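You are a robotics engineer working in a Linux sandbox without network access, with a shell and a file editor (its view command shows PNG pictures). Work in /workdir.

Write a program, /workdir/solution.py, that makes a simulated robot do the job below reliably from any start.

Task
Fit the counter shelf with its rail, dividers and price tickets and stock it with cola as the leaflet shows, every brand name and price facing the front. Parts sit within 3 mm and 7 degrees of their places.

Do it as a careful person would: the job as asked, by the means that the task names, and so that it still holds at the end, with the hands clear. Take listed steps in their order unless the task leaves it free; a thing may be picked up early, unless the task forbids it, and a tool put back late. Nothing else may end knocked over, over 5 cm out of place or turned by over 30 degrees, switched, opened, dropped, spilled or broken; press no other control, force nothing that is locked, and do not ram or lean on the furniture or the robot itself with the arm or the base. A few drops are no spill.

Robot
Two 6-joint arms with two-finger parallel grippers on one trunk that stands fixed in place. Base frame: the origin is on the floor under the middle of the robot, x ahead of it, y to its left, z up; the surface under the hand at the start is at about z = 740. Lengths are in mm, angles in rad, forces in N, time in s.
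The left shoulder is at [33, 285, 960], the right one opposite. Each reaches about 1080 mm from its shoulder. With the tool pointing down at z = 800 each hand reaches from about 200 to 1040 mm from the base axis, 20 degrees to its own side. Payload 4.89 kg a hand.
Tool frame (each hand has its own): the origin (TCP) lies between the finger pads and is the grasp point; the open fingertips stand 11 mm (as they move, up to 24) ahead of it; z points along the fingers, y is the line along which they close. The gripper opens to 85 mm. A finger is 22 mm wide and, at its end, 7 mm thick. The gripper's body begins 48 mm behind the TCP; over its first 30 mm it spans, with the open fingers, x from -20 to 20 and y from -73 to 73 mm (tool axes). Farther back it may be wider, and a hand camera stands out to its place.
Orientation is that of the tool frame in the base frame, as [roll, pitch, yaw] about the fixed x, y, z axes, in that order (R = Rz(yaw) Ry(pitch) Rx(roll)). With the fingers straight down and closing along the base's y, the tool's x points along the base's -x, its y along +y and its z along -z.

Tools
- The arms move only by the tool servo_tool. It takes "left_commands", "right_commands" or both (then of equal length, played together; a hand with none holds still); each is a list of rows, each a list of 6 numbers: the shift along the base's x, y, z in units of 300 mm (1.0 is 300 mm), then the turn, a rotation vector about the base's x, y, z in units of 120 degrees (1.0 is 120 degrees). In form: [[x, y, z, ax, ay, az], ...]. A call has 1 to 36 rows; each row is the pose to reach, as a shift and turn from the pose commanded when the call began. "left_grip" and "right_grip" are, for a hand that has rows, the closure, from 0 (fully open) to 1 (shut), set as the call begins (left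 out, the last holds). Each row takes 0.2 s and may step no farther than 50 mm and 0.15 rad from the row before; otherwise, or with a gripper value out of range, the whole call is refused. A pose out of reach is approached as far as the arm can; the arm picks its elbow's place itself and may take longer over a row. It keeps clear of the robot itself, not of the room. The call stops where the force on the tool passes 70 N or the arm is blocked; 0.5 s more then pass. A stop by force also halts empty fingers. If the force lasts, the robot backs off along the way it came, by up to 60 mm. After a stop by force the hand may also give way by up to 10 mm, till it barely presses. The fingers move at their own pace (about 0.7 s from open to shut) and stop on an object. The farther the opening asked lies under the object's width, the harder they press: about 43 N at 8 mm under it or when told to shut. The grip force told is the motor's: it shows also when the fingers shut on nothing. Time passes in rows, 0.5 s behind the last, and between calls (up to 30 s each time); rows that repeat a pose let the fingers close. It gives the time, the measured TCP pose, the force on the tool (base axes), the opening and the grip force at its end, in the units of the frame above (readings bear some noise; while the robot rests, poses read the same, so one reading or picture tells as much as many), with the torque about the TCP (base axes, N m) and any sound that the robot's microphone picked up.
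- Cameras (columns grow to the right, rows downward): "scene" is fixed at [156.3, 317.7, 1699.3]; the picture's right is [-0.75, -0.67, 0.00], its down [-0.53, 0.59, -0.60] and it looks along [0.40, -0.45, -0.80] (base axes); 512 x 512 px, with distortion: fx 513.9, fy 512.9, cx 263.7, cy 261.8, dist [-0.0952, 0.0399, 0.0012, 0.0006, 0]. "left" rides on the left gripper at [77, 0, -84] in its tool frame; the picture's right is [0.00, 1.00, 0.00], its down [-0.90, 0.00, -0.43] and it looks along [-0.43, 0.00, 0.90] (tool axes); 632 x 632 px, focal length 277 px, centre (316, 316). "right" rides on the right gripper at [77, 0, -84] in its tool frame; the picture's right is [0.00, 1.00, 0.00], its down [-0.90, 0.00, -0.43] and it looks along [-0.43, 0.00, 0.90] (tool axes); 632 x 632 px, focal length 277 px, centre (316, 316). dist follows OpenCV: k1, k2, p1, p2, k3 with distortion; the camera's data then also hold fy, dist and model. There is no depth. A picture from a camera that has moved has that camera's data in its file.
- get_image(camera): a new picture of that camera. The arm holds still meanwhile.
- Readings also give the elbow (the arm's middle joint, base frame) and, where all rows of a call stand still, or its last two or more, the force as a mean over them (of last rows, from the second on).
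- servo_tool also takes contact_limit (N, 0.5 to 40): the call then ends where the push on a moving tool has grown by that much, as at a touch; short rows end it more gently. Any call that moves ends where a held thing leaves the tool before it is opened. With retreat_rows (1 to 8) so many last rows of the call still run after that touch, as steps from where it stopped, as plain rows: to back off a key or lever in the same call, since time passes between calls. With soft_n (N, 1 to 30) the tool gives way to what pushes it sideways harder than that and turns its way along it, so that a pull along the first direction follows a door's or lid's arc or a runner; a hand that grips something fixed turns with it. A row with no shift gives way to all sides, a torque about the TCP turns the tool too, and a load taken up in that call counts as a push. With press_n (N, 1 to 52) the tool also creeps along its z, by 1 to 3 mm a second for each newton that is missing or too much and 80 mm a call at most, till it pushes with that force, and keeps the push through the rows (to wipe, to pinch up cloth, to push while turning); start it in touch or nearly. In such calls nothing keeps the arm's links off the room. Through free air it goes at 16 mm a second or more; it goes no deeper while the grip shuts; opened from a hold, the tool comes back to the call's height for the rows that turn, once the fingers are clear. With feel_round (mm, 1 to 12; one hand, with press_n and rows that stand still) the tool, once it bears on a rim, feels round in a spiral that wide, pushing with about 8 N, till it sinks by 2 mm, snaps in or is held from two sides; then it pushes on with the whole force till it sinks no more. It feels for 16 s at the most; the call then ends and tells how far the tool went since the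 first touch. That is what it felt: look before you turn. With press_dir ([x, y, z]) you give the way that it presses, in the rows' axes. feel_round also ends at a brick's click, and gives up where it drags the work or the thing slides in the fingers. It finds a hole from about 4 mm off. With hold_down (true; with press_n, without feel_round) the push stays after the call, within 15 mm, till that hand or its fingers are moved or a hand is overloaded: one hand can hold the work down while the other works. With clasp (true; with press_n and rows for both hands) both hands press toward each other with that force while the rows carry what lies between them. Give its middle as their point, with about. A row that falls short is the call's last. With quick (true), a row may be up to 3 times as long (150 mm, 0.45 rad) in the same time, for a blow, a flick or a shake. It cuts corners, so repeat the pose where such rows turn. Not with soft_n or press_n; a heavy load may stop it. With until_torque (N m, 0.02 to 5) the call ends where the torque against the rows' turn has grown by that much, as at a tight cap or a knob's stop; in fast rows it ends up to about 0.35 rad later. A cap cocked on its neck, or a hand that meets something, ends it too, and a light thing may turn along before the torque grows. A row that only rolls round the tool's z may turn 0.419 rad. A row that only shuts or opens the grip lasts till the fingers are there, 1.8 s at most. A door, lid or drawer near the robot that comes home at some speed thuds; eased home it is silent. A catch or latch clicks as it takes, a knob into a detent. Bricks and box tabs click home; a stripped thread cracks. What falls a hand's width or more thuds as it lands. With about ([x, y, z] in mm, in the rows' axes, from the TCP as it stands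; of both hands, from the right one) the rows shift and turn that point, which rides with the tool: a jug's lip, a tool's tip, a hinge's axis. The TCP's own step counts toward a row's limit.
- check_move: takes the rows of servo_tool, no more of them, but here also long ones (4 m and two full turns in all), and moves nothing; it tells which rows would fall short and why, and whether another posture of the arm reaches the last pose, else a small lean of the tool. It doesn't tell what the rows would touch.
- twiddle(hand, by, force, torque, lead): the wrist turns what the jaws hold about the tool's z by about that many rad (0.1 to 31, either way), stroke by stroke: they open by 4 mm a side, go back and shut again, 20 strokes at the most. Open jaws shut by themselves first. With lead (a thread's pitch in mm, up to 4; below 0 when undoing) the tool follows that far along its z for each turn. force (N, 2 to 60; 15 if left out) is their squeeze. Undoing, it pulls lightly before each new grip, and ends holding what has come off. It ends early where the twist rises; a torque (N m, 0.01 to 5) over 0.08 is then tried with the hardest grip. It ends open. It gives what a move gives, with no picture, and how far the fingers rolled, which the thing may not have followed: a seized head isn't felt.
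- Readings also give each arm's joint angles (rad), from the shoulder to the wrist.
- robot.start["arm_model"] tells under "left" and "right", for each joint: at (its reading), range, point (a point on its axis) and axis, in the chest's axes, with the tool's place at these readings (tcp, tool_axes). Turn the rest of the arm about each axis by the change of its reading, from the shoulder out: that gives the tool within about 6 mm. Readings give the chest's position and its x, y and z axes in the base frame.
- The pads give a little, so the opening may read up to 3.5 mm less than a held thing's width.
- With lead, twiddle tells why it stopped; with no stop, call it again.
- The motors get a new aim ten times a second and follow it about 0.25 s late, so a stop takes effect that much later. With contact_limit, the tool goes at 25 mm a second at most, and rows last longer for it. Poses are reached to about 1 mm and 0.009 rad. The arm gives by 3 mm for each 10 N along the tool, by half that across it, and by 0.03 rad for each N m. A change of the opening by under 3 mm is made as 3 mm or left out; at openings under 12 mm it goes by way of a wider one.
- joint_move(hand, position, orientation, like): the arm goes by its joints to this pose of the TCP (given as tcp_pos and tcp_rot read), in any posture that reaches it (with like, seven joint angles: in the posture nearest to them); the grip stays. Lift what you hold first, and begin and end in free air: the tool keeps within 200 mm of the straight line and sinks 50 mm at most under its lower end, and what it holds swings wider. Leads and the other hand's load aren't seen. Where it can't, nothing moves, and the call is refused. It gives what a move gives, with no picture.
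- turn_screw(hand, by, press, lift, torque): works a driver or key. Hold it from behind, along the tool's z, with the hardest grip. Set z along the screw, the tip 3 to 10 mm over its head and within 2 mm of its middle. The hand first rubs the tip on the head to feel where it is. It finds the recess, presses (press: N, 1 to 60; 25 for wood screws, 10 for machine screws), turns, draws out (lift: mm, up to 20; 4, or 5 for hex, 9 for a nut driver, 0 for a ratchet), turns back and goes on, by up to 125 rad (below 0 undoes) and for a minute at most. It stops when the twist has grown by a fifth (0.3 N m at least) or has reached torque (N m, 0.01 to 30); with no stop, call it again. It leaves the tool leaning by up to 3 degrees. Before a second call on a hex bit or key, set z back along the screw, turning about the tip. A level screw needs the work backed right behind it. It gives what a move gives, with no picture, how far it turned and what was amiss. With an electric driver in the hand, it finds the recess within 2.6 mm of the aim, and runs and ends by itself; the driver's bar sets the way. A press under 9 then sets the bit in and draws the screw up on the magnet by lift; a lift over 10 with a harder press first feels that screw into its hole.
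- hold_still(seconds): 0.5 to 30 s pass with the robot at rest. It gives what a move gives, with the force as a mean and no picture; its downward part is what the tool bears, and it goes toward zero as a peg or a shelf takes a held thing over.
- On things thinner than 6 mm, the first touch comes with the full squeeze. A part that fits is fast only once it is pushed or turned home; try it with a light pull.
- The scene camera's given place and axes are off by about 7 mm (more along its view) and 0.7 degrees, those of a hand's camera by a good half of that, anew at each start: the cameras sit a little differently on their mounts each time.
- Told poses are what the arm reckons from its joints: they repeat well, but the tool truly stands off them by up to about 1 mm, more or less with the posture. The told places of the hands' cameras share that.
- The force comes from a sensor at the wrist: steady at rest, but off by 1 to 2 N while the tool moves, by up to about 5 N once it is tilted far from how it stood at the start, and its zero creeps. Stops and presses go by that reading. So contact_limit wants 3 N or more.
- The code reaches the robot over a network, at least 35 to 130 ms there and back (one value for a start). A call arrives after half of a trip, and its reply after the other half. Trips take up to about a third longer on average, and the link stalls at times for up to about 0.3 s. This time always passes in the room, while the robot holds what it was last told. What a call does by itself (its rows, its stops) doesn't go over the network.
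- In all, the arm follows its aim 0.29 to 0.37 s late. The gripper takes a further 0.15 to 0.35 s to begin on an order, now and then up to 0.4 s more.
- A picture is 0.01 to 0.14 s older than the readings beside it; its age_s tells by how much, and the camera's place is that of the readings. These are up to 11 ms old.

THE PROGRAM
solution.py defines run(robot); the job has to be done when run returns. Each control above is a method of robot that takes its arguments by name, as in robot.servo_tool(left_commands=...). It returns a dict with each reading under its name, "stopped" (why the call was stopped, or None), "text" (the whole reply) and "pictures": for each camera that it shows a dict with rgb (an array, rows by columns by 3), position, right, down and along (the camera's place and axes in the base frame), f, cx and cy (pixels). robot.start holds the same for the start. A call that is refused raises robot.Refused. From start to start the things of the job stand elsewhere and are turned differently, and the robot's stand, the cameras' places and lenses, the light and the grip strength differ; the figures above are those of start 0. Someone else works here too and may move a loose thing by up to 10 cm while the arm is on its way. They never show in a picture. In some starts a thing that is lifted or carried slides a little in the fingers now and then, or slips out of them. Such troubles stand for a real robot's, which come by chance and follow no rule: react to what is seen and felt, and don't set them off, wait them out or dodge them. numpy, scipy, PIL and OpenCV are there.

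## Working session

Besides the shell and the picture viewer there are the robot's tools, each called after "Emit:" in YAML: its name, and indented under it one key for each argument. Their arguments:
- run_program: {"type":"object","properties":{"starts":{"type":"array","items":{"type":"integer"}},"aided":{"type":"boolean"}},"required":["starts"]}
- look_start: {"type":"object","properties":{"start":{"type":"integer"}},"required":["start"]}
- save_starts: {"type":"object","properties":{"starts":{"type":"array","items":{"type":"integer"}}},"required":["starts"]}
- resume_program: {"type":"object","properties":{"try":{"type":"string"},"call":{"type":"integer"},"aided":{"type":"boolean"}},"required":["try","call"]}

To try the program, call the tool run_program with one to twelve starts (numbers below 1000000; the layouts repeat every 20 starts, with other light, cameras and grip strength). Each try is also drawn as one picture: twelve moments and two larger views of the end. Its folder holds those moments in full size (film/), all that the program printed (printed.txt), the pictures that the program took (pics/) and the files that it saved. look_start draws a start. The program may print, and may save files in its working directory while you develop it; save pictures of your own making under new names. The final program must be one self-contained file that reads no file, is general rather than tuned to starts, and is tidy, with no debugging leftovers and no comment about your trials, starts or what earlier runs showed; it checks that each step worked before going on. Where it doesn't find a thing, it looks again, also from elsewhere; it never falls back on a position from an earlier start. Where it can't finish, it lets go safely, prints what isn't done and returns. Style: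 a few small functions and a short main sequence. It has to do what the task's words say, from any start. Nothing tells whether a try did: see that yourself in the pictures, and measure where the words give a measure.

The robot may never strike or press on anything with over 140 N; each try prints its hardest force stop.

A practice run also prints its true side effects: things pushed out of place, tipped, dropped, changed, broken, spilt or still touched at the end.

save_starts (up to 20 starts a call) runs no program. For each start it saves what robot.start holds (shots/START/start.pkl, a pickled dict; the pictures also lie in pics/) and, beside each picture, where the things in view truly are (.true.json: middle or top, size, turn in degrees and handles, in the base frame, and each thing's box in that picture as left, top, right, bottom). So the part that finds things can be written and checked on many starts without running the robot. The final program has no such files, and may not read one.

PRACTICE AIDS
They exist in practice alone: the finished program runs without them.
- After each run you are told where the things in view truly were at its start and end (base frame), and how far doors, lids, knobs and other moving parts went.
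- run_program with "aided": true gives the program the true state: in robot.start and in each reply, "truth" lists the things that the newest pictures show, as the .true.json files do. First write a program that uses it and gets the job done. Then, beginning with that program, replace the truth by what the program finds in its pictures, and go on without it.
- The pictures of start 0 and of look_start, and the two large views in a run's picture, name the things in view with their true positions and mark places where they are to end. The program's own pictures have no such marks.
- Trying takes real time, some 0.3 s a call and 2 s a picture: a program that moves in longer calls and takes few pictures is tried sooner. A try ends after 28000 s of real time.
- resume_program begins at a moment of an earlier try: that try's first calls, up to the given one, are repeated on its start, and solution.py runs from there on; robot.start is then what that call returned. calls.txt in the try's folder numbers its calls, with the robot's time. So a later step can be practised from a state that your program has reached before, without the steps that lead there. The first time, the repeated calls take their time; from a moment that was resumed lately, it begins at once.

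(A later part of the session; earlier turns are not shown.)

```bash
cd /workdir; cat dev/p1_geom.py dev/p2_models.py
```

```text
"""Fits out the counter shelf and stocks it with cola as the leaflet shows.

Every thing is a small coloured model. The hand cameras find it by colour and measure it by its
outline; the same models serve to plan grips and paths that touch nothing else. While one hand
sets a part in, the other one watches. Lengths are in mm, angles in degrees, and poses are
4 x 4 matrices in the robot's base frame.
"""
from collections import namedtuple
from contextlib import suppress
from copy import copy
from functools import lru_cache
from itertools import islice, product

import cv2
import numpy as np
from numpy.linalg import inv
from scipy.spatial import cKDTree
from scipy.spatial.distance import cdist
from scipy.spatial.transform import Rotation

TABLE = 740.0
LEVELS = np.array([0, 6, 8, 20, 30])  # the table, the ticket pockets, the rack's slots and top, the shelf's floor
UP = np.array([0.0, 0.0, 1.0])
SLIDE = 28  # how far a thing may slide down in the fingers and still be held
RANDOM = np.random.default_rng(0)
RED, YELLOW, GREEN, BLUE, PURPLE, PALE, DARK, ANY = (1 << bit for bit in range(8))


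class Trouble(Exception):
    """A step did not work out."""


class Blocked(Trouble):
    """An arm did not get to where it was sent."""


# ---------------------------------------------------------------- poses

def frame(position=(0, 0, 0), turn=(0, 0, 0)):
    """Pose from a position and a rotation vector; either may be an array of them."""
    position, turn = np.broadcast_arrays(np.array(position, float), np.array(turn, float))
    pose = np.tile(np.eye(4), position.shape[:-1] + (1, 1))
    pose[..., :3, :3] = Rotation.from_rotvec(np.radians(turn).reshape(-1, 3)).as_matrix().reshape(turn.shape + (3,))
    pose[..., :3, 3] = position
    return pose


def spin(angle, axis=UP):
    return frame(turn=np.multiply.outer(angle, axis))


def turn_of(pose):
    return Rotation.from_matrix(pose[..., :3, :3]).as_rotvec(degrees=True)


def tilt_of(pose, upright=1):
    return np.degrees(np.arccos(np.clip(upright * pose[..., 2, 2], -1, 1)))


def origin(pose):
    return pose[..., :3, 3]


def apply(pose, points):
    return points @ np.swapaxes(pose[..., :3, :3], -1, -2) + pose[..., None, :3, 3]


def length(vectors):
    return np.linalg.norm(vectors, axis=-1)


def unit(vectors):
    return vectors / (length(vectors)[..., None] + 1e-9)


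def dot(a, b):
    return (a * b).sum(-1)


X, Y = np.eye(3)[:2]
DOWN = spin(180, Y)
FLIPS = frame(turn=[(0, 0, 0), (0, 0, 180), (180, 0, 0), (0, 180, 0)])


# ---------------------------------------------------------------- shapes

Solid = namedtuple("Solid", "rings colours")
Edges = namedtuple("Edges", "point along normal beyond limit colour")


def box(x, y, z, colour=0, pose=np.eye(4)):
    (near, far), (right, left), (low, high) = np.sort([x, y, z])
    ring = np.array([(far, left, 0), (near, left, 0), (near, right, 0), (far, right, 0)], float)
    middle = 0 * ring + ring.mean(0)
    rings = np.array([middle + low * UP, ring + low * UP, ring + high * UP, middle + high * UP])
    return Solid(apply(pose, rings), np.full(3, colour))


def lathe(*profile):
    """A round solid from (radius, height, colour from there on), foot first."""
    ring = spin(np.arange(0, 360, 10))[:, :3, 0]
    return Solid(np.array([radius * ring + z * UP for radius, z, _ in profile]), np.array([p[2] for p in profile[:-1]]))


def faces_of(solid):
    """The four corners of each face, counter-clockwise from outside, by ring and place in the ring."""
    onward = np.roll(solid.rings, -1, 1)
    return np.array([solid.rings[:-1], onward[:-1], onward[1:], solid.rings[1:]])


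def skin_of(solid):
    """Points all over a solid's surface, some 3 mm apart."""
    points = []
    for a, b, c, d in faces_of(solid).reshape(4, -1, 3).swapaxes(0, 1):
        low, high = np.linspace([a, d], [b, c], int(max(length(b - a), length(c - d)) / 3) + 2, axis=1)
        points.append(np.linspace(low, high, int(length(d - a) / 3) + 2).reshape(-1, 3))
    return np.concatenate(points)


def edges_of(solid):
    """Points along each coloured face's border, with the normals of that face and of the face beyond."""
    faces = faces_of(solid)
    normal = unit(np.cross(faces[2] - faces[0], faces[3] - faces[1]))
    colours = solid.colours[:, None, None]
    below, above = (np.roll(normal, k, 0) * (np.roll(colours, k, 0) == colours) for k in (1, -1))
    beyond = np.array([below, np.roll(normal, -1, 1), above, np.roll(normal, 1, 1)])
    for side, ring, place in np.ndindex(faces.shape[:3]):
        a, b, other = faces[side, ring, place], faces[(side + 1) % 4, ring, place], beyond[side, ring, place]
        limit = 0.0 if faces.shape[2] > 4 and other.any() else 0.2
        count = int(np.ceil(length(b - a) / (3 + length(b - a) / 100))) if solid.colours[ring] else 0
        for point in np.linspace(a, b, 2 * count + 1)[1::2]:
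            yield point, unit(b - a), normal[ring, place], other, limit, solid.colours[ring]


def select(table, rows):
    return type(table)(*(column[rows] for column in table))


def thin_out(points, cell):
    return points[np.unique(points // cell, axis=0, return_index=True)[1]]


class Shape:
    def __init__(self, *solids):
        self.low, self.high = (np.array([bound(s.rings, (0, 1)) for s in solids]) for bound in (np.min, np.max))
        self.half = np.maximum(self.high.max(0), -self.low.min(0))
        self.round = solids[0].rings.shape[1] > 4
        self.corners = np.concatenate([s.rings.reshape(-1, 3) for s in solids])
        self.skin = thin_out(np.concatenate([skin_of(s) for s in solids]), 2)
        self.edges = Edges(*map(np.array, zip(*(row for s in solids for row in edges_of(s)))))
        marks = select(self.edges, RANDOM.permutation(len(self.edges.point))[:250])
        self.marks = marks._replace(point=marks.point + 2 * np.cross(marks.normal, marks.along))

    def height(self, poses):
        """How high over the table its lowest point is."""
        return apply(poses, self.corners)[..., 2].min(-1) - TABLE

    def grounded(self, poses, levels):
        return frame(np.multiply.outer(levels - self.height(poses), UP)) @ poses

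    def settled(self, pose):
        """The nearest pose in which it stands or lies flat on the table, the rack or the shelf."""
        up = pose[2, :3]
        sides = [UP, -UP, unit(up * [1, 1, 0])] if self.round else [*np.eye(3), *-np.eye(3)]
        pose = pose @ frame(turn=Rotation.align_vectors(up, max(sides, key=up.dot))[0].as_rotvec(degrees=True))
        return self.grounded(pose, LEVELS[abs(LEVELS - self.height(pose)).argmin()])

    def unspun(self, pose, before):
        """A pose without the turn about a round shape's axis, which its outline cannot tell."""
        return pose @ spin(-turn_of(inv(before) @ pose)[2] * self.round)


Bulk = namedtuple("Bulk", "low high balls")


def fingertip(opening):
    """How far the fingertips stand ahead of the TCP."""
    return 24.5 - 13.5 * ((opening - 10) / 75) ** 2


@lru_cache(None)
def gripper(opening):
    """The hand in its tool frame as boxes, and as balls (x, y, z, radius) that fill them."""
    gap, tip = opening / 2, fingertip(opening)
    finger = np.array([[(-11, gap, tip - 38), (11, gap + 8, tip)], [(-11, gap, tip - 40), (11, gap + 14, tip - 18)],
                       [(-19, gap + 2, -85), (19, gap + 32, tip - 38)]])
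    body = [[(-20, -38, -88), (20, 38, -50)], [(-38, -38, -160), (38, 38, -84)],
            [(-57, -22, -125), (-30, 22, -86)], [(64, -18, -112), (97, 18, -78)]]
    low, high = np.sort(np.concatenate([finger, finger * [1, -1, 1], body]), 1).swapaxes(0, 1)
    balls = []
    for a, b in zip(low, high):
        radius = (b - a).min() / 2
        steps = [np.linspace(p + radius, q - radius, int(np.ceil((q - p) / radius - 1.01))) for p, q in zip(a, b)]
        balls += product(*steps, [radius])
    return Bulk(low, high, np.array(balls))


# ---------------------------------------------------------------- the things of the job
# Each has z up and its front towards -x when it is in its place.

def shelf_solids():
    yield box((-57, 89), (-176, 176), (3, 30), PALE)
    yield box((83, 89), (-176, 176), (30, 100), PALE)
    yield box((-89, -57), (-135, 135), (3, 6), PALE)
    for side in (-1, 1):
        yield box((-57, 83), (side * 172, side * 176), (30, 70), PALE)
        yield box((-85.3, -73.7), (side * 54, side * 118), (6, 17.5))
        yield box((-52, -38), (side * 163, side * 172), (30, 62))
    for y in (-86, 0, 86):
        yield box((-39, -28), (y - 6.5, y + 6.5), (30, 52))
        yield box((73, 83), (y - 6.5, y + 6.5), (30, 70))


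def plate(x, y, z, colour):
    return Shape(box((-x / 2, x / 2), (-y / 2, y / 2), (-z / 2, z / 2), colour))


SHELF = Shape(*shelf_solids())
LEAFLET = Shape(box((0, 3), (-210, 210), (0, 297), PALE, spin(27, Y)))
ROUND_LEAFLET = Shape(box((0, 3), (-235, 235), (-20, 297), PALE, spin(27, Y)))
RACK = Shape(box((-48, 48), (-180, 180), (0, 8), ANY),
             *(box((x - 2, x + 2), (-171, 171), (8, 20)) for x in (-42, -30, -6, 6, 30, 42)))
CAN = Shape(lathe((0, -67, 0), (23, -67, 0), (25.8, -50, PURPLE), (25.8, 53.5, 0), (24.3, 56.5, PURPLE),
                  (21.7, 63, 0), (22.2, 66.5, PALE), (0, 66.5, 0)))
BOTTLE = Shape(lathe((0, 80.5, 0), (15.3, 80.5, PURPLE), (15.3, 98, PURPLE), (0, 98, 0)),
               lathe((0, -98, 0), (24, -98, DARK), (26.8, -75, DARK), (26.8, -28, 0), (26.8, -25, PURPLE),
                     (26.8, 19.5, 0), (27.1, 22, DARK), (27.1, 36, DARK), (24.8, 48, DARK), (19.5, 60.2, 0),
                     (13, 72, 0), (13, 80.5, 0)))

# A can as it is, and turned over; then its outline fits a little shifted.
CAN_ENDS = np.r_[FLIPS[:1], frame(np.outer([0, 4, 8, 12], UP)) @ FLIPS[2]]

# Light patches of a product's label: from and to (degrees from the front), foot, top, slant, brightness.
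LABEL = [(-47.5, 40, 0, 20.5, 0.39, 1.0), (-35, 36, 5, 15, 0, 0.65), (-25, 27, -14.5, -1.5, 0, 0.75),
         (-15, 18, -21, -16, 0, 0.4), (-140.5, -82, -21.5, -6.5, 0, 0.7), (-140, -90, -5, 20, 0, 0.2),
         (91.5, 94.5, -19, 20, 0, 0.35), (144.5, 147.5, -19, 20, 0, 0.35), (100, 140, -8, 10, 0, 0.25),
         (158, 176, -20, 21, 0, 0.55),
         *[(a + bend, a + bend + 6, foot, foot + 17.5, slant, 0.85) for a in (-76.5, -65.5, 58.5, 69.5)
           for bend, foot, slant in ((0, -16, 0.4), (7, 1.5, -0.4))]]

# Points on a surface, and how bright each is if the thing is turned by each of the turns.
Artwork = namedtuple("Artwork", "points normals turns patterns")


def label(middle):
    angle, height = np.meshgrid(np.arange(-180.0, 180), np.arange(-21.0, 21, 2))
    pattern = 0 * angle
    for left, right, foot, top, slant, brightness in LABEL:
        upright = angle - slant * (height - foot)
        pattern[(left < upright) & (upright < right) & (foot < height) & (height < top)] = brightness
    pattern, normals = cv2.GaussianBlur(pattern, (0, 0), 2, sigmaY=0.7), -spin(angle[:, ::2].ravel())[:, :3, 0]
    return Artwork(26.3 * normals + (height[:, ::2].reshape(-1, 1) + middle) * UP, normals, spin(np.arange(360)),
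                   np.array([np.roll(pattern, turn, 1)[:, ::2].ravel() for turn in range(360)]))


def lettering(text, width, height, weight):
    canvas = cv2.putText(np.zeros((200, 1200), np.uint8), text, (30, 130), cv2.FONT_HERSHEY_SIMPLEX, 4, 255, weight)
    left, top, across, down = cv2.boundingRect(canvas)
    return cv2.resize(canvas[top:top + down, left:left + across], (width, height), interpolation=cv2.INTER_AREA)


def price(size, amount):
    across, height = np.meshgrid(np.arange(25.5, -26, -1), np.arange(22.5, -23, -1))
    front, pattern = np.stack([0 * across - 2.5, across, height], -1).reshape(-1, 3), 0 * across
    pattern[2:8, 1:51] -= lettering(f"COLA {size} ml", 50, 6, 12)
    pattern[14:32, 8:44] -= lettering(amount, 36, 18, 24)
    upright, blank = cv2.GaussianBlur(pattern, (0, 0), 1).ravel(), np.zeros(len(front))
    points, inverted = np.r_[front, front * [-1, -1, 1]], upright[::-1]
    patterns = np.block([[upright, blank], [blank, upright], [inverted, blank], [blank, inverted]])
    return Artwork(points, unit(points * X), FLIPS, patterns)


# A grip: how the hand is turned from straight down, the points pinched, how far the fingertips go past
# them, the pitches allowed, the width there, how much wider the fingers open and how much narrower
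# they shut, and a cost against plainer grips.
Grip = namedtuple("Grip", "turn points bite pitches width spare squeeze cost")
Grasps = namedtuple("Grasps", "pose pinch width spare squeeze cost")
PITCHES = (0, -15, 15, -30, 30, -45, 45)
STEEP = (-30, 30, -45, 45, -60, 60)


class Kind:
    """A sort of thing; lift is how high over its place it is brought in."""

    def __init__(self, name, shape, lift, artwork, grips):
        self.name, self.shape, self.lift, self.artwork = name, shape, lift, artwork
        self.symmetries = FLIPS[:1] if artwork else FLIPS
        self.load = thin_out(shape.skin, 10)
        self.grasps = Grasps(*map(np.array, zip(*(row for grip in grips for row in self.grasps_of(grip)))))

    def grasps_of(self, grip):
        """The tool poses of a grip at which the open hand does not touch the thing."""
        tree, balls = cKDTree(self.shape.skin), gripper(grip.width + grip.spare).balls
        sides = spin(np.arange(0, 360, 15)) if self.shape.round else FLIPS
        depth = frame((grip.bite - fingertip(grip.width)) * UP)
        for (rank, point), pitch, half_turn in product(enumerate(grip.points), grip.pitches, FLIPS[:2]):
            pose, cost = frame(point, grip.turn) @ DOWN @ spin(pitch, Y) @ depth @ half_turn, grip.cost + 8 * bool(rank)
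            if (tree.query(apply(pose, balls[:, :3]))[0] > balls[:, 3] + 2).all():
                for side in sides:
                    yield side @ pose, side[:3, :3] @ point, grip.width, grip.spare, grip.squeeze, cost


# The first grip of each kind is the usual one; the others are for things that have fallen.
RAIL = Kind("rail", plate(5, 342, 45, RED), 80, None, [
    Grip((0, 0, 90), [(0, y, 12) for y in (0, 43, 100)], 10, PITCHES, 5, 14, 10, 0),
    Grip((0, 90, 90), [(0, y, 0) for y in (60, 30, 90, 120, 150)], 1.5, [0], 45, 10, 10, 20)])
DIVIDER = Kind("divider", plate(123, 4, 60, BLUE), 85, None, [
    Grip((0, 0, 0), [(x, 0, 10) for x in (0, 25, 42)], 13, PITCHES, 4, 14, 10, 0),
    Grip((90, 0, 0), [(x, 0, 0) for x in (40, 52, 22)], 1, [0], 60, 10, 10, 20)])
TICKET_GRIPS = [
    Grip((0, 0, 0), [(0, 0, 10)], 10, PITCHES, 56, 18, 3, 0),
    Grip((0, 0, 0), [(0, 0, 0)], -8, STEEP[:4], 56, 10, 3, 20),
    Grip((0, 0, 0), [(0, 0, 0)], -4.5, STEEP[4:], 56, 10, 3, 30),
    Grip((0, 0, 90), [(0, 0, 14)], 8, PITCHES[:5], 5, 14, 10, 20),
    Grip((0, 0, 90), [(0, 12, 10)], 8, PITCHES[5:], 5, 14, 10, 30),
    Grip((0, 90, 0), [(0, 0, z) for z in (0, 15)], 1.5, [0], 56, 10, 3, 30),
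    Grip((120 / 3 ** 0.5,) * 3, [(0, y, 0) for y in (0, 18)], 1.5, [0], 50, 10, 3, 30)]
YELLOW_TICKET = Kind("yellow ticket", plate(5, 56, 50, YELLOW), 50, price(300, "2.50"), TICKET_GRIPS)
GREEN_TICKET = Kind("green ticket", plate(5, 56, 50, GREEN), 50, price(250, "2.00"), TICKET_GRIPS)
COLA_CAN = Kind("can", CAN, 80, label(0), [
    Grip((0, 0, 0), [(0, 0, 32), (0, 0, 42)], 10, PITCHES + STEEP[4:], 53, 18, 10, 0),
    Grip((0, 90, 0), [(0, 0, z) for z in (0, -35, 35)], 10, (0, -25, 25), 53, 12, 10, 30)])
COLA_BOTTLE = Kind("bottle", BOTTLE, 80, label(-5.5), [
    Grip((0, 0, 0), [(0, 0, 88)], 11, PITCHES[:5], 30, 18, 10, 0),
    Grip((0, 0, 0), [(0, 0, 22)], 10, STEEP, 53, 18, 10, 20),
    Grip((0, 90, 0), [(0, 0, z) for z in (-10, -50, 25)], 10, (0, -25, 25), 53, 12, 10, 30)])

KINDS = [COLA_BOTTLE, COLA_CAN, RAIL, DIVIDER, YELLOW_TICKET, GREEN_TICKET]

# The leaflet's steps: what goes where, from the middle of the shelf's footprint on the table.
Place = namedtuple("Place", "kind position")
PLACES = [Place(RAIL, (-44.8, 0, 52.5)), *[Place(DIVIDER, (20.4, y, 60)) for y in (86, 0, -86)],
          *[Place(kind, (x, y, 30 + kind.shape.half[2])) for x in (50.5, -9.5)
            for kind, y in ((COLA_CAN, -43), (COLA_CAN, -129), (COLA_BOTTLE, 43), (COLA_BOTTLE, 129))],
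          Place(YELLOW_TICKET, (-79.5, 86, 31)), Place(GREEN_TICKET, (-79.5, -86, 31))]


# How well a fit agrees with the pictures: below FAINT the thing is not there, above CLEAR it surely is.
FAINT, CLEAR = 0.15, 0.27


class Thing:
    def __init__(self, shape, pose, kind=None):
        self.shape, self.pose, self.kind = shape, pose, kind
        self.score = 1.0
        self.front_known = not (kind and kind.artwork)
```

```bash
cd /workdir; cat dev/p3_vision.py; cat dev/x_drop.py; cat /tmp/cfg.py; cat dev/mk.sh; cat dev/tail.py; cat dev/ed.py
```

```text
# ---------------------------------------------------------------- seeing
# A tint is log(red / green) + j log(blue / green); a hue is its angle, span and least strength.

TABLE_TINT = 0.26 - 0.32j
HUES = {RED: (-6, 22, 0.5), YELLOW: (-78, 14, 0.7), GREEN: (-120, 25, 0.35),
        BLUE: (125, 26, 0.25), PURPLE: (58, 38, 0.22)}

# The ways in which a fit may move a thing: the error expected along and about three axes.
RESTING, SLID = np.array([(10, 10, 0, 0, 0, 5), (0.3, 0.3, 10, 0, 0, 0)])
PINCHED, LOOSE = np.array([(10, 10, 10, 0, 5, 0), (10, 10, 10, 5, 5, 5)])


def hidden(eye, points, things):
    """Which points lie behind one of the things."""
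    behind = np.zeros(len(points), bool)
    for thing in things:
        start = apply(inv(thing.pose), eye[None])
        rays = (apply(inv(thing.pose), points) - start)[:, None] + 1e-9
        a, b = (thing.shape.low - 1.5 - start) / rays, (thing.shape.high + 1.5 - start) / rays
        enter, leave = np.minimum(a, b).max(-1), np.maximum(a, b).min(-1)
        behind |= ((0 < enter) & (enter < leave) & (enter < 1)).any(-1)
    return behind


def facing(eye, poses, points, normals):
    """The cosines at which a model's surface points are seen."""
    return dot(unit(apply(inv(poses), eye[None]) - points), normals)


class View:
    """A hand camera's picture, sorted into colours, with the place it was taken from."""

    def __init__(self, picture, arm, robot_parts):
        axes = np.array([picture[name] for name in ("right", "down", "along")]).T
        self.arm, self.told = arm, frame(picture["position"], turn_of(axes))
        self.focal, self.centre = picture["f"], np.array([picture["cx"], picture["cy"]]) - 0.5
        self.rgb = cv2.GaussianBlur(picture["rgb"].astype(np.float32), (0, 0), 0.7)
        self.robot_parts = robot_parts
        cells = np.stack(np.meshgrid(*[np.arange(2, n, 4) for n in self.rgb.shape[1::-1]]), -1)
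        free = ~hidden(self.eye, self.rays(cells.reshape(-1, 2), 1000), robot_parts[:1]).reshape(cells.shape[:2])
        free = np.pad(free[1:-1, 1:-1], 1).repeat(4, 0).repeat(4, 1)
        self.colours = (self.sort_colours(free) * free).astype(np.uint8)

    def sort_colours(self, free):
        """A bit for each colour that a pixel has. A camera's first picture of the table top sets its balance."""
        log = np.log(self.rgb + 8)
        tint, light = log[..., 0] - log[..., 1] + 1j * (log[..., 2] - log[..., 1]), log.mean(-1)
        if self.arm.balance is None:
            rays = self.rays(np.argwhere(free)[:, ::-1], 1) - self.eye
            spots, free = self.eye + rays * (TABLE - self.eye[2]) / rays[:, 2:], free.copy()
            free[free] = within(spots[:, :2], (480, -500), (1000, 500))
            table = free & (abs(tint - (0.21 - 0.21j)) < 0.18)
            self.arm.balance = np.median(tint[table].real) + 1j * np.median(tint[table].imag), np.median(light[table])
        tint, light = tint - self.arm.balance[0] + TABLE_TINT, light - self.arm.balance[1]
        masks = {colour: (abs(np.angle(tint * np.exp(-1j * np.radians(hue)), deg=True)) < span) & (abs(tint) > strength)
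                 for colour, (hue, span, strength) in HUES.items()}
        masks[PALE] = (abs(tint) < 0.27) & (light > -0.5)
        masks[DARK] = (light < -0.5) & ~masks[PURPLE]
        return ANY + sum(colour * mask for colour, mask in masks.items())

    @property
    def eye(self):
        return origin(self.told @ self.arm.mount)

    def rays(self, pixels, depth):
        directions = np.c_[(pixels - self.centre) / self.focal, np.ones(len(pixels))]
        return apply(self.told @ self.arm.mount, directions * depth)

    def project(self, points, nudge=np.eye(4)):
        camera = self.told @ self.arm.mount @ nudge
        seen = (points - origin(camera)) @ camera[:3, :3]
        return seen[..., :2] / np.maximum(seen[..., 2:], 1) * self.focal + self.centre

    def shows(self, colours, pixels):
        """Whether pixels have the colours, and whether they show more than the camera's own hand."""
        cell = np.rint(pixels).astype(int)
        bits = self.colours[cell[..., 1].clip(0, len(self.rgb) - 1), cell[..., 0].clip(0, self.rgb.shape[1] - 1)]
        return (bits & colours) > 0, bits > 0

    def sees(self, points, others):
        return self.shows(ANY, self.project(points))[0] & ~hidden(self.eye, points, self.robot_parts[1:] + others)


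def count_marks(shape, poses, views, others=None):
    """For each pose, how many surface points show their colour, and how many should."""
    marks, points = shape.marks, apply(poses, shape.marks.point)
    right = due = 0
    for view in views:
        value, seen = view.shows(marks.colour, view.project(points))
        seen &= facing(view.eye, poses, marks.point, marks.normal) > 0.25
        if others is not None:
            seen &= view.sees(points, others)
        right, due = right + (value & seen).sum(-1), due + seen.sum(-1)
    return right, due


def match(shape, poses, views, others=None):
    right, due = count_marks(shape, poses, views, others)
    return right / (due + 10)


def find_edges(view, colours, pixels, outward, reach):
    """How far out, in pixels, each colour really ends; NaN where it has no edge within reach."""
    offsets = np.arange(-reach - 2, reach + 2.1, 0.5)
    lines = (pixels[:, None] + outward[:, None] * offsets[:, None]).astype(np.float32)
    profile, inside = cv2.remap(view.rgb, lines, None, cv2.INTER_LINEAR), view.shows(colours[:, None], lines)[0]
    slope = length(profile[:, 2:] - profile[:, :-2])
    before, here, after = slope[:, 2:-4], slope[:, 3:-3], slope[:, 4:-2]
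    peak = (here >= before) & (here > after) & (here > 5)
    score = np.sqrt(here) * inside[:, :-8] * (1 - 0.7 * inside[:, 8:]) * peak
    best = (score * np.exp(-0.5 * (offsets[4:-4] / reach) ** 2)).argmax(1)
    score, before, here, after = (a[np.arange(len(best)), best] for a in (score, before, here, after))
    return np.where(score > 0, offsets[4 + best] + 0.25 * (after - before) / (2 * here - before - after + 1e-9), np.nan)


def trace(shape, pose, view, others, reach, nudge):
    """The outline points that a view should show, the pixels where they are, and the outward directions."""
    own, beyond = (facing(view.eye, pose, shape.edges.point, n) for n in (shape.edges.normal, shape.edges.beyond))
    edges = select(shape.edges, (own > shape.edges.limit) & (beyond <= shape.edges.limit))
    edges = select(edges, view.sees(apply(pose, edges.point), others))
    pixels, onward = (view.project(apply(pose, p), nudge) for p in (edges.point, edges.point + edges.along))
    outward = unit(onward - pixels)[:, ::-1] * [-1, 1]
    if len(pixels):
        pixels = pixels + outward * find_edges(view, edges.colour, pixels, outward, reach)[:, None]
    return edges.point, pixels, outward


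def fit(shape, pose, views, others, freedom, pivot=None, reach=8, arms=()):
    """Moves a shape till its outline lies on the pictures' edges; gives the pose and the share that does.

    freedom is meant about the pivot, or else the shape's middle. The camera mounts of arms are solved for as well.
    """
    pivot = frame(origin(pose)) if pivot is None else pivot
    scale = np.r_[freedom, [4, 4, 4, 0.4, 0.4, 0.4] * len(arms)]
    guess = np.zeros(len(scale))

    def unpack(values):
        moved, *nudges = frame(*(values * scale).reshape(-1, 2, 3).swapaxes(0, 1))
        return pivot @ moved @ inv(pivot) @ pose, [nudges[arms.index(v.arm)] if arms else np.eye(4) for v in views]

    def misses(values):
        moved, nudges = unpack(values)
        return np.concatenate([dot(view.project(apply(moved, points), nudge) - pixels, outward)
                               for view, nudge, (points, pixels, outward) in zip(views, nudges, traces)])

    for reach in (reach, reach, max(3, reach // 2), 3, 2):
        moved, nudges = unpack(guess)
        traces = [trace(shape, moved, view, others, reach, nudge) for view, nudge in zip(views, nudges)]
        base, miss = guess, misses(guess)
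        slopes = np.nan_to_num([(misses(guess + step) - miss) / 0.01 for step in 0.01 * np.eye(len(scale))])
        miss = np.nan_to_num(miss)
        for _ in range(6):
            weighted = slopes / (1 + ((miss + (guess - base) @ slopes) * 4 / reach) ** 2) / 2
            guess = np.linalg.solve(weighted @ slopes.T + np.eye(len(scale)), weighted @ (base @ slopes - miss))
    support = (abs(misses(guess)) < 1).sum() / (len(miss) + 10)
    moved, nudges = unpack(guess)
    for arm, nudge in {view.arm: nudge for view, nudge in zip(views, nudges)}.items():
        arm.mount = arm.mount @ nudge
    return shape.unspun(moved, pose), support


def climb(shape, poses, views, tilting):
    """Jiggles rough poses into ones whose colours match better."""
    wobble = np.r_[1, 1, tilting, np.array([tilting, tilting, 1]) * 70 / shape.half.max()]
    for size in np.geomspace(14, 1.5, 10 + 8 * tilting):
        steps = RANDOM.normal(size=(len(poses), 16, 6)) * wobble * size * RANDOM.integers(2, size=(len(poses), 16, 6))
        steps[:, 0] = 0
        middles = origin(poses)[:, None]
        tries = frame(middles + steps[..., :3], steps[..., 3:]) @ frame(-middles) @ poses[:, None]
        poses = tries[np.arange(len(tries)), match(shape, tries, views).argmax(1)]
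    return poses


def best_apart(shape, poses, views, most):
    """The best matching poses that lie well apart."""
    kept, rest = [], poses[np.argsort(-match(shape, poses, views))]
    while len(rest) and len(kept) < most:
        kept.append(rest[0])
        rest = rest[length(origin(rest) - origin(rest[0])) > 12 + 0.4 * shape.half.min()]
    return np.array(kept)


def within(points, low, high):
    return ((points > low) & (points < high)).all(-1)


def inside(points, things, margin):
    """Which points lie in one of the things."""
    found = np.zeros(len(points), bool)
    for thing in things:
        own = apply(inv(thing.pose), points)[:, None]
        found |= within(own, thing.shape.low - margin, thing.shape.high + margin).any(-1)
    return found


def colour_rays(view, colour, height, area):
    """Rays through the pixels of a colour over an area; not through patches that spread far beyond it, like a wall."""
    patches = cv2.connectedComponents(view.colours & int(colour))[1]
    rays, patch = view.rays(np.argwhere(patches)[:, ::-1], 1) - view.eye, patches[patches > 0]
    rays /= np.minimum(rays[:, 2:], -0.01)
    over = within((view.eye + rays * (height - view.eye[2]))[:, :2], *area)
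    return rays[over & (np.bincount(patch, over) > 0.3 * np.bincount(patch))[patch]]


def colour_spots(colour, heights, views, others, area):
    """For each height, a point over the area that has the colour from most sides and is in no known thing; or NaN."""
    spots = np.full((len(heights), 3), np.nan)
    for view in RANDOM.choice(views, 3 * len(views)):
        rays = colour_rays(view, colour, heights.min(), area)
        rows = np.flatnonzero(np.isnan(spots[:, 0]) & (RANDOM.random(len(spots)) < 0.3))
        if len(rays):
            points = view.eye + RANDOM.choice(rays, len(rows)) * (heights[rows, None] - view.eye[2])
            value, seen = np.sum([other.shows(colour, other.project(points)) for other in views], 0)
            good = (value > np.maximum(1, 0.3 * seen)) & ~inside(points, others, 3)
            spots[rows[good]] = points[good]
    return spots


def search(shape, poses, views, others, area, tilting=False):
    """Shifts poses sideways onto the shape's colour; gives those that match best."""
    colour = shape.edges.colour[0]
    marks = apply(poses, RANDOM.choice(shape.marks.point[shape.marks.colour == colour], (len(poses), 1)))[:, 0]
    shifts = colour_spots(colour, marks[:, 2], views, others, area) - marks
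    found = ~np.isnan(shifts[:, 0])
    if not found.any():
        return []
    poses = best_apart(shape, frame(shifts[found]) @ poses[found], views, 40)
    return list(best_apart(shape, climb(shape, poses, views, tilting), views, 12))


def read_artwork(artwork, pose, views, others):
    """The log odds for each of the turns that it brings the thing's front onto the print."""
    odds, points = np.zeros(len(artwork.turns)), apply(pose, artwork.points)
    for view in views:
        cosine = facing(view.eye, pose, artwork.points, artwork.normals)
        seen = cosine > 0.2
        seen[seen] = view.sees(points[seen], others)
        if seen.sum() > 200:
            pixels = view.project(points[None, seen]).astype(np.float32)
            red = cv2.remap(view.rgb, pixels, None, cv2.INTER_LINEAR)[0, :, 0]
            shading = np.linalg.qr(np.c_[cosine[seen] ** 0, cosine[seen]])[0]
            rows = np.vstack([red, artwork.patterns[:, seen]])
            rows = unit(rows - rows @ shading @ shading.T)
            detail = cosine[seen].sum() * (200 / max(200, length(view.eye - origin(pose)))) ** 2
            odds -= detail / 20 * (np.log(1 - (rows[1:] @ rows[0]).clip(0, 0.95) ** 2) + 0.2 * length(rows[1:]))
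    return odds

# ---- drop harness
_R = np.random.default_rng()
_servo, _take, _next = Arm.servo, take, next_place
_left = {}
def take(counter, move):
    giver = counter.holder(move.thing); _take(counter, move); k = move.thing.kind.name
    _left.setdefault(k, _DROPS.get(k, 0))
    move.arm.drop_in = None
    if _left[k] and not giver and not fallen(move.thing) and not getattr(counter, 'dirty', 0):
        _left[k] -= 1; move.arm.drop_in = int(_R.integers(*_ROWS)); counter.dirty = 1
_put = put_in
def put_in(counter, move):
    _put(counter, move); counter.dirty = 0
def _drop_servo(s, poses, **o):
    n = getattr(s, 'drop_in', None)
    if s.held and n is not None:
        if n >= len(poses) and not o: s.drop_in -= len(poses); return _servo(s, poses, **o)
        s.drop_in = None
        if o: return _servo(s, poses, **o)
        if n: _servo(s, poses[:n])
        g = s.grasp; _log('DROP', s.held.kind.name, _show(s.held.pose))
        _servo(s, poses[n:n + 2], **{s.name + '_grip': max(0, 1 - (g.width + 16) / 85.3)})
        _servo(s, np.array([s.aim] * 3), **{s.name + '_grip': min(1, 1 - (g.width - g.squeeze) / 85.3)})
        return _servo(s, poses[n + 2:], **o) if len(poses) > n + 2 else False
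    return _servo(s, poses, **o)
Arm.servo = _drop_servo
def next_place(counter, tries):
    for i, p in enumerate(PLACES):
        if i not in _ONLY: tries[p] = 99
    return _next(counter, tries)
TRIES = 7
_DROPS={'rail':0,'can':3,'bottle':3,'yellow ticket':1}; _ROWS=(2,9); _ONLY=[0,4,5,6,7,8,10,12]; TRIES=12
#!/bin/bash
cd /workdir; cat dev/p[1-5]_*.py dev/tail.py "$@" > solution.py; python -c "import solution" && wc -l solution.py


# ================================================================ DEV TAIL
import pickle as _pk, time as _tm, traceback as _tb, zlib as _zl
_T0 = _tm.time(); np.set_printoptions(suppress=True, linewidth=200)
_LOGFILE = 'log.txt'
_P = None
def _log(*a):
    print('[%d %.0fs %.0fs]' % (_P.n if _P else 0, _P.clock if _P else 0, _tm.time() - _T0), *a, file=open(_LOGFILE, 'a'))
def _show(p): return '%s r%s' % (origin(p).round(1), turn_of(p).round(1))
class _Proxy:
    def __init__(s, robot, record=True):
        s.r = robot; s.start = robot.start; s.Refused = robot.Refused; s.n = 0; s.clock = 0; s.truth = list(robot.start.get('truth') or [])
        s.f = open('calls.pkl', 'wb') if record else None
        if s.f: _pk.dump(('start', {}, robot.start), s.f)
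    def __getattr__(s, name):
        def call(**kw):
            rep = getattr(s.r, name)(**kw); s.n += 1; s.clock = rep.get('clock', s.clock)
            if rep.get('truth'): s.truth = rep['truth']
            if s.f: _pk.dump((name, kw, rep), s.f); s.f.flush()
            if rep.get('stopped'): 'changed by as much' in rep['stopped'] or _log('  stopped:', rep['stopped'][:120])
            return rep
        return call
def _err(thing):
    name = thing.kind.name.split()[0] if thing.kind else 'counter'
    ts = [t for t in _P.truth if name in t['name']]
    if not ts: return ''
    c = origin(thing.pose) + (50 * UP if name == 'counter' else 0)
    t = min(ts, key=lambda t: length(np.subtract(t['centre'], c)))
    yaw = np.degrees(np.arctan2(thing.pose[1, 0], thing.pose[0, 0])) - t['yaw'] - (0 if name == 'divider' else 90)
    m = 180 if name in ('rail', 'divider') else 360
    return 'ERR %s yaw %.1f tilt %.1f/%s' % ((c - t['centre']).round(1), (yaw + m / 2) % m - m / 2, tilt_of(thing.pose), t['tilt'])
def _wrap(name, after=None, before=None):
    f = globals()[name]
    def g(*a, **k):
        if before: before(*a, **k)
        r = f(*a, **k)
        if after: after(r, *a, **k)
        return r
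    globals()[name] = g
_View = View.__init__
def _vinit(s, picture, *a):
    _View(s, picture, *a); s.raw = picture['rgb']; s.n = _P.n if _P else 0
View.__init__ = _vinit
_last = {}
_wrap('fit', lambda r, *a, **k: _last.update(support=r[1]))
_wrap('read_front', lambda r, *a: _last.update(label='lead %.0f' % r))
_wrap('judge', lambda r, *a: _last.setdefault('scores', []).append((round(float(_last['support']), 2), round(float(r[1]), 2))))
_wrap('measure', lambda r, c, t, v, *a: _log('  measure', t.kind.name, '%.2f' % r if r > FAINT else 'False', _show(t.pose), [s[1] for s in _last.get('scores', [])][:5], _last.get('label', ''), len(v), _err(t)), lambda *a: _last.clear())
_wrap('locate_shelf', lambda r, c, v: _log('  shelf', _show(c.shelf.pose), '%.2f' % _last['support'], _err(c.shelf)))
_wrap('find_leaflet', lambda r, c, v: _log('  leaflet', c.leaflet and _show(c.leaflet.pose), '%.2f' % _last['support']))
_wrap('survey', lambda r, c: _log('SURVEYED', _show(c.shelf.pose), _err(c.shelf), [_show(a.mount) for a in c.arms], len(c.things), 'things', [round(float(min([misfit(t, c.goal(p)) for t in c.things if t.kind is p.kind] + [9])), 2) for p in PLACES]), lambda c: _log('SURVEY'))
_wrap('plan', lambda r, c, t, *a: _log('PLAN', t.kind.name, _show(t.pose), r and (r.arm.name, 'tilts %d %d' % (tilt_of(t.pose @ r.grasp.pose, -1), tilt_of(r.goal @ r.grasp.pose, -1)), float(r.grasp.width), _show(r.goal))))
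_wrap('take', lambda r, c, m: _log('  taken', _show(m.thing.pose), '%.2f' % _last['support'], m.arm.opening, _err(m.thing)))
_wrap('put_in', lambda r, c, m: _log('PUT', m.thing.kind.name, bool(m.arm.held) and 'STILL HELD' or '', [round(float(misfit(m.thing, c.goal(p))), 2) for p in PLACES if p.kind is m.thing.kind and length(origin(c.goal(p) - m.thing.pose)) < 30]))
_wrap('put_aside', lambda r, c, m: _log('ASIDE', m.thing.kind.name))
_wrap('drag', lambda r, c, t: _log('PLAN DRAG', r, _show(t.pose)))
_wrap('examine', None, lambda c, t: _log('EXAMINE', t.kind.name))
_line_up = Arm.line_up
def _lu(s, pose):
    f = lambda: '%s %s' % (origin((pose - s.held.pose) @ frame(-s.held.shape.half[2] * UP)).round(1), turn_of(pose @ inv(s.held.pose)).round(1))
    a, n = f(), _P.n; _line_up(s, pose); _log('  line_up', a, '->', f(), _P.n - n)
Arm.line_up = _lu
_Trouble = Trouble.__init__
def _tinit(s, *a):
    _Trouble(s, *a); _log('TROUBLE', *a, 'support %.2f' % _last.get('support', -1))
Trouble.__init__ = _tinit
_run = run
def run(robot, record=True):
    global _P
    _P = _Proxy(robot, record)
    try: _run(_P)
    except Exception:
        _log(_tb.format_exc()); raise
    _log('END')
def sub(p,a,b):
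    s=open(p).read(); assert s.count(a)==1,(p,a,s.count(a)); open(p,'w').write(s.replace(a,b))
def between(p,a,b,new):
    s=open(p).read(); assert s.count(a)==1,(p,a,s.count(a)); i=s.index(a); j=s.index(b,i+1) if b else len(s); open(p,'w').write(s[:i]+new+s[j:])
P1,P2,P3,P4,P5=['/workdir/dev/'+f for f in('p1_geom.py','p2_models.py','p3_vision.py','p4_arm.py','p5_job.py')]
```

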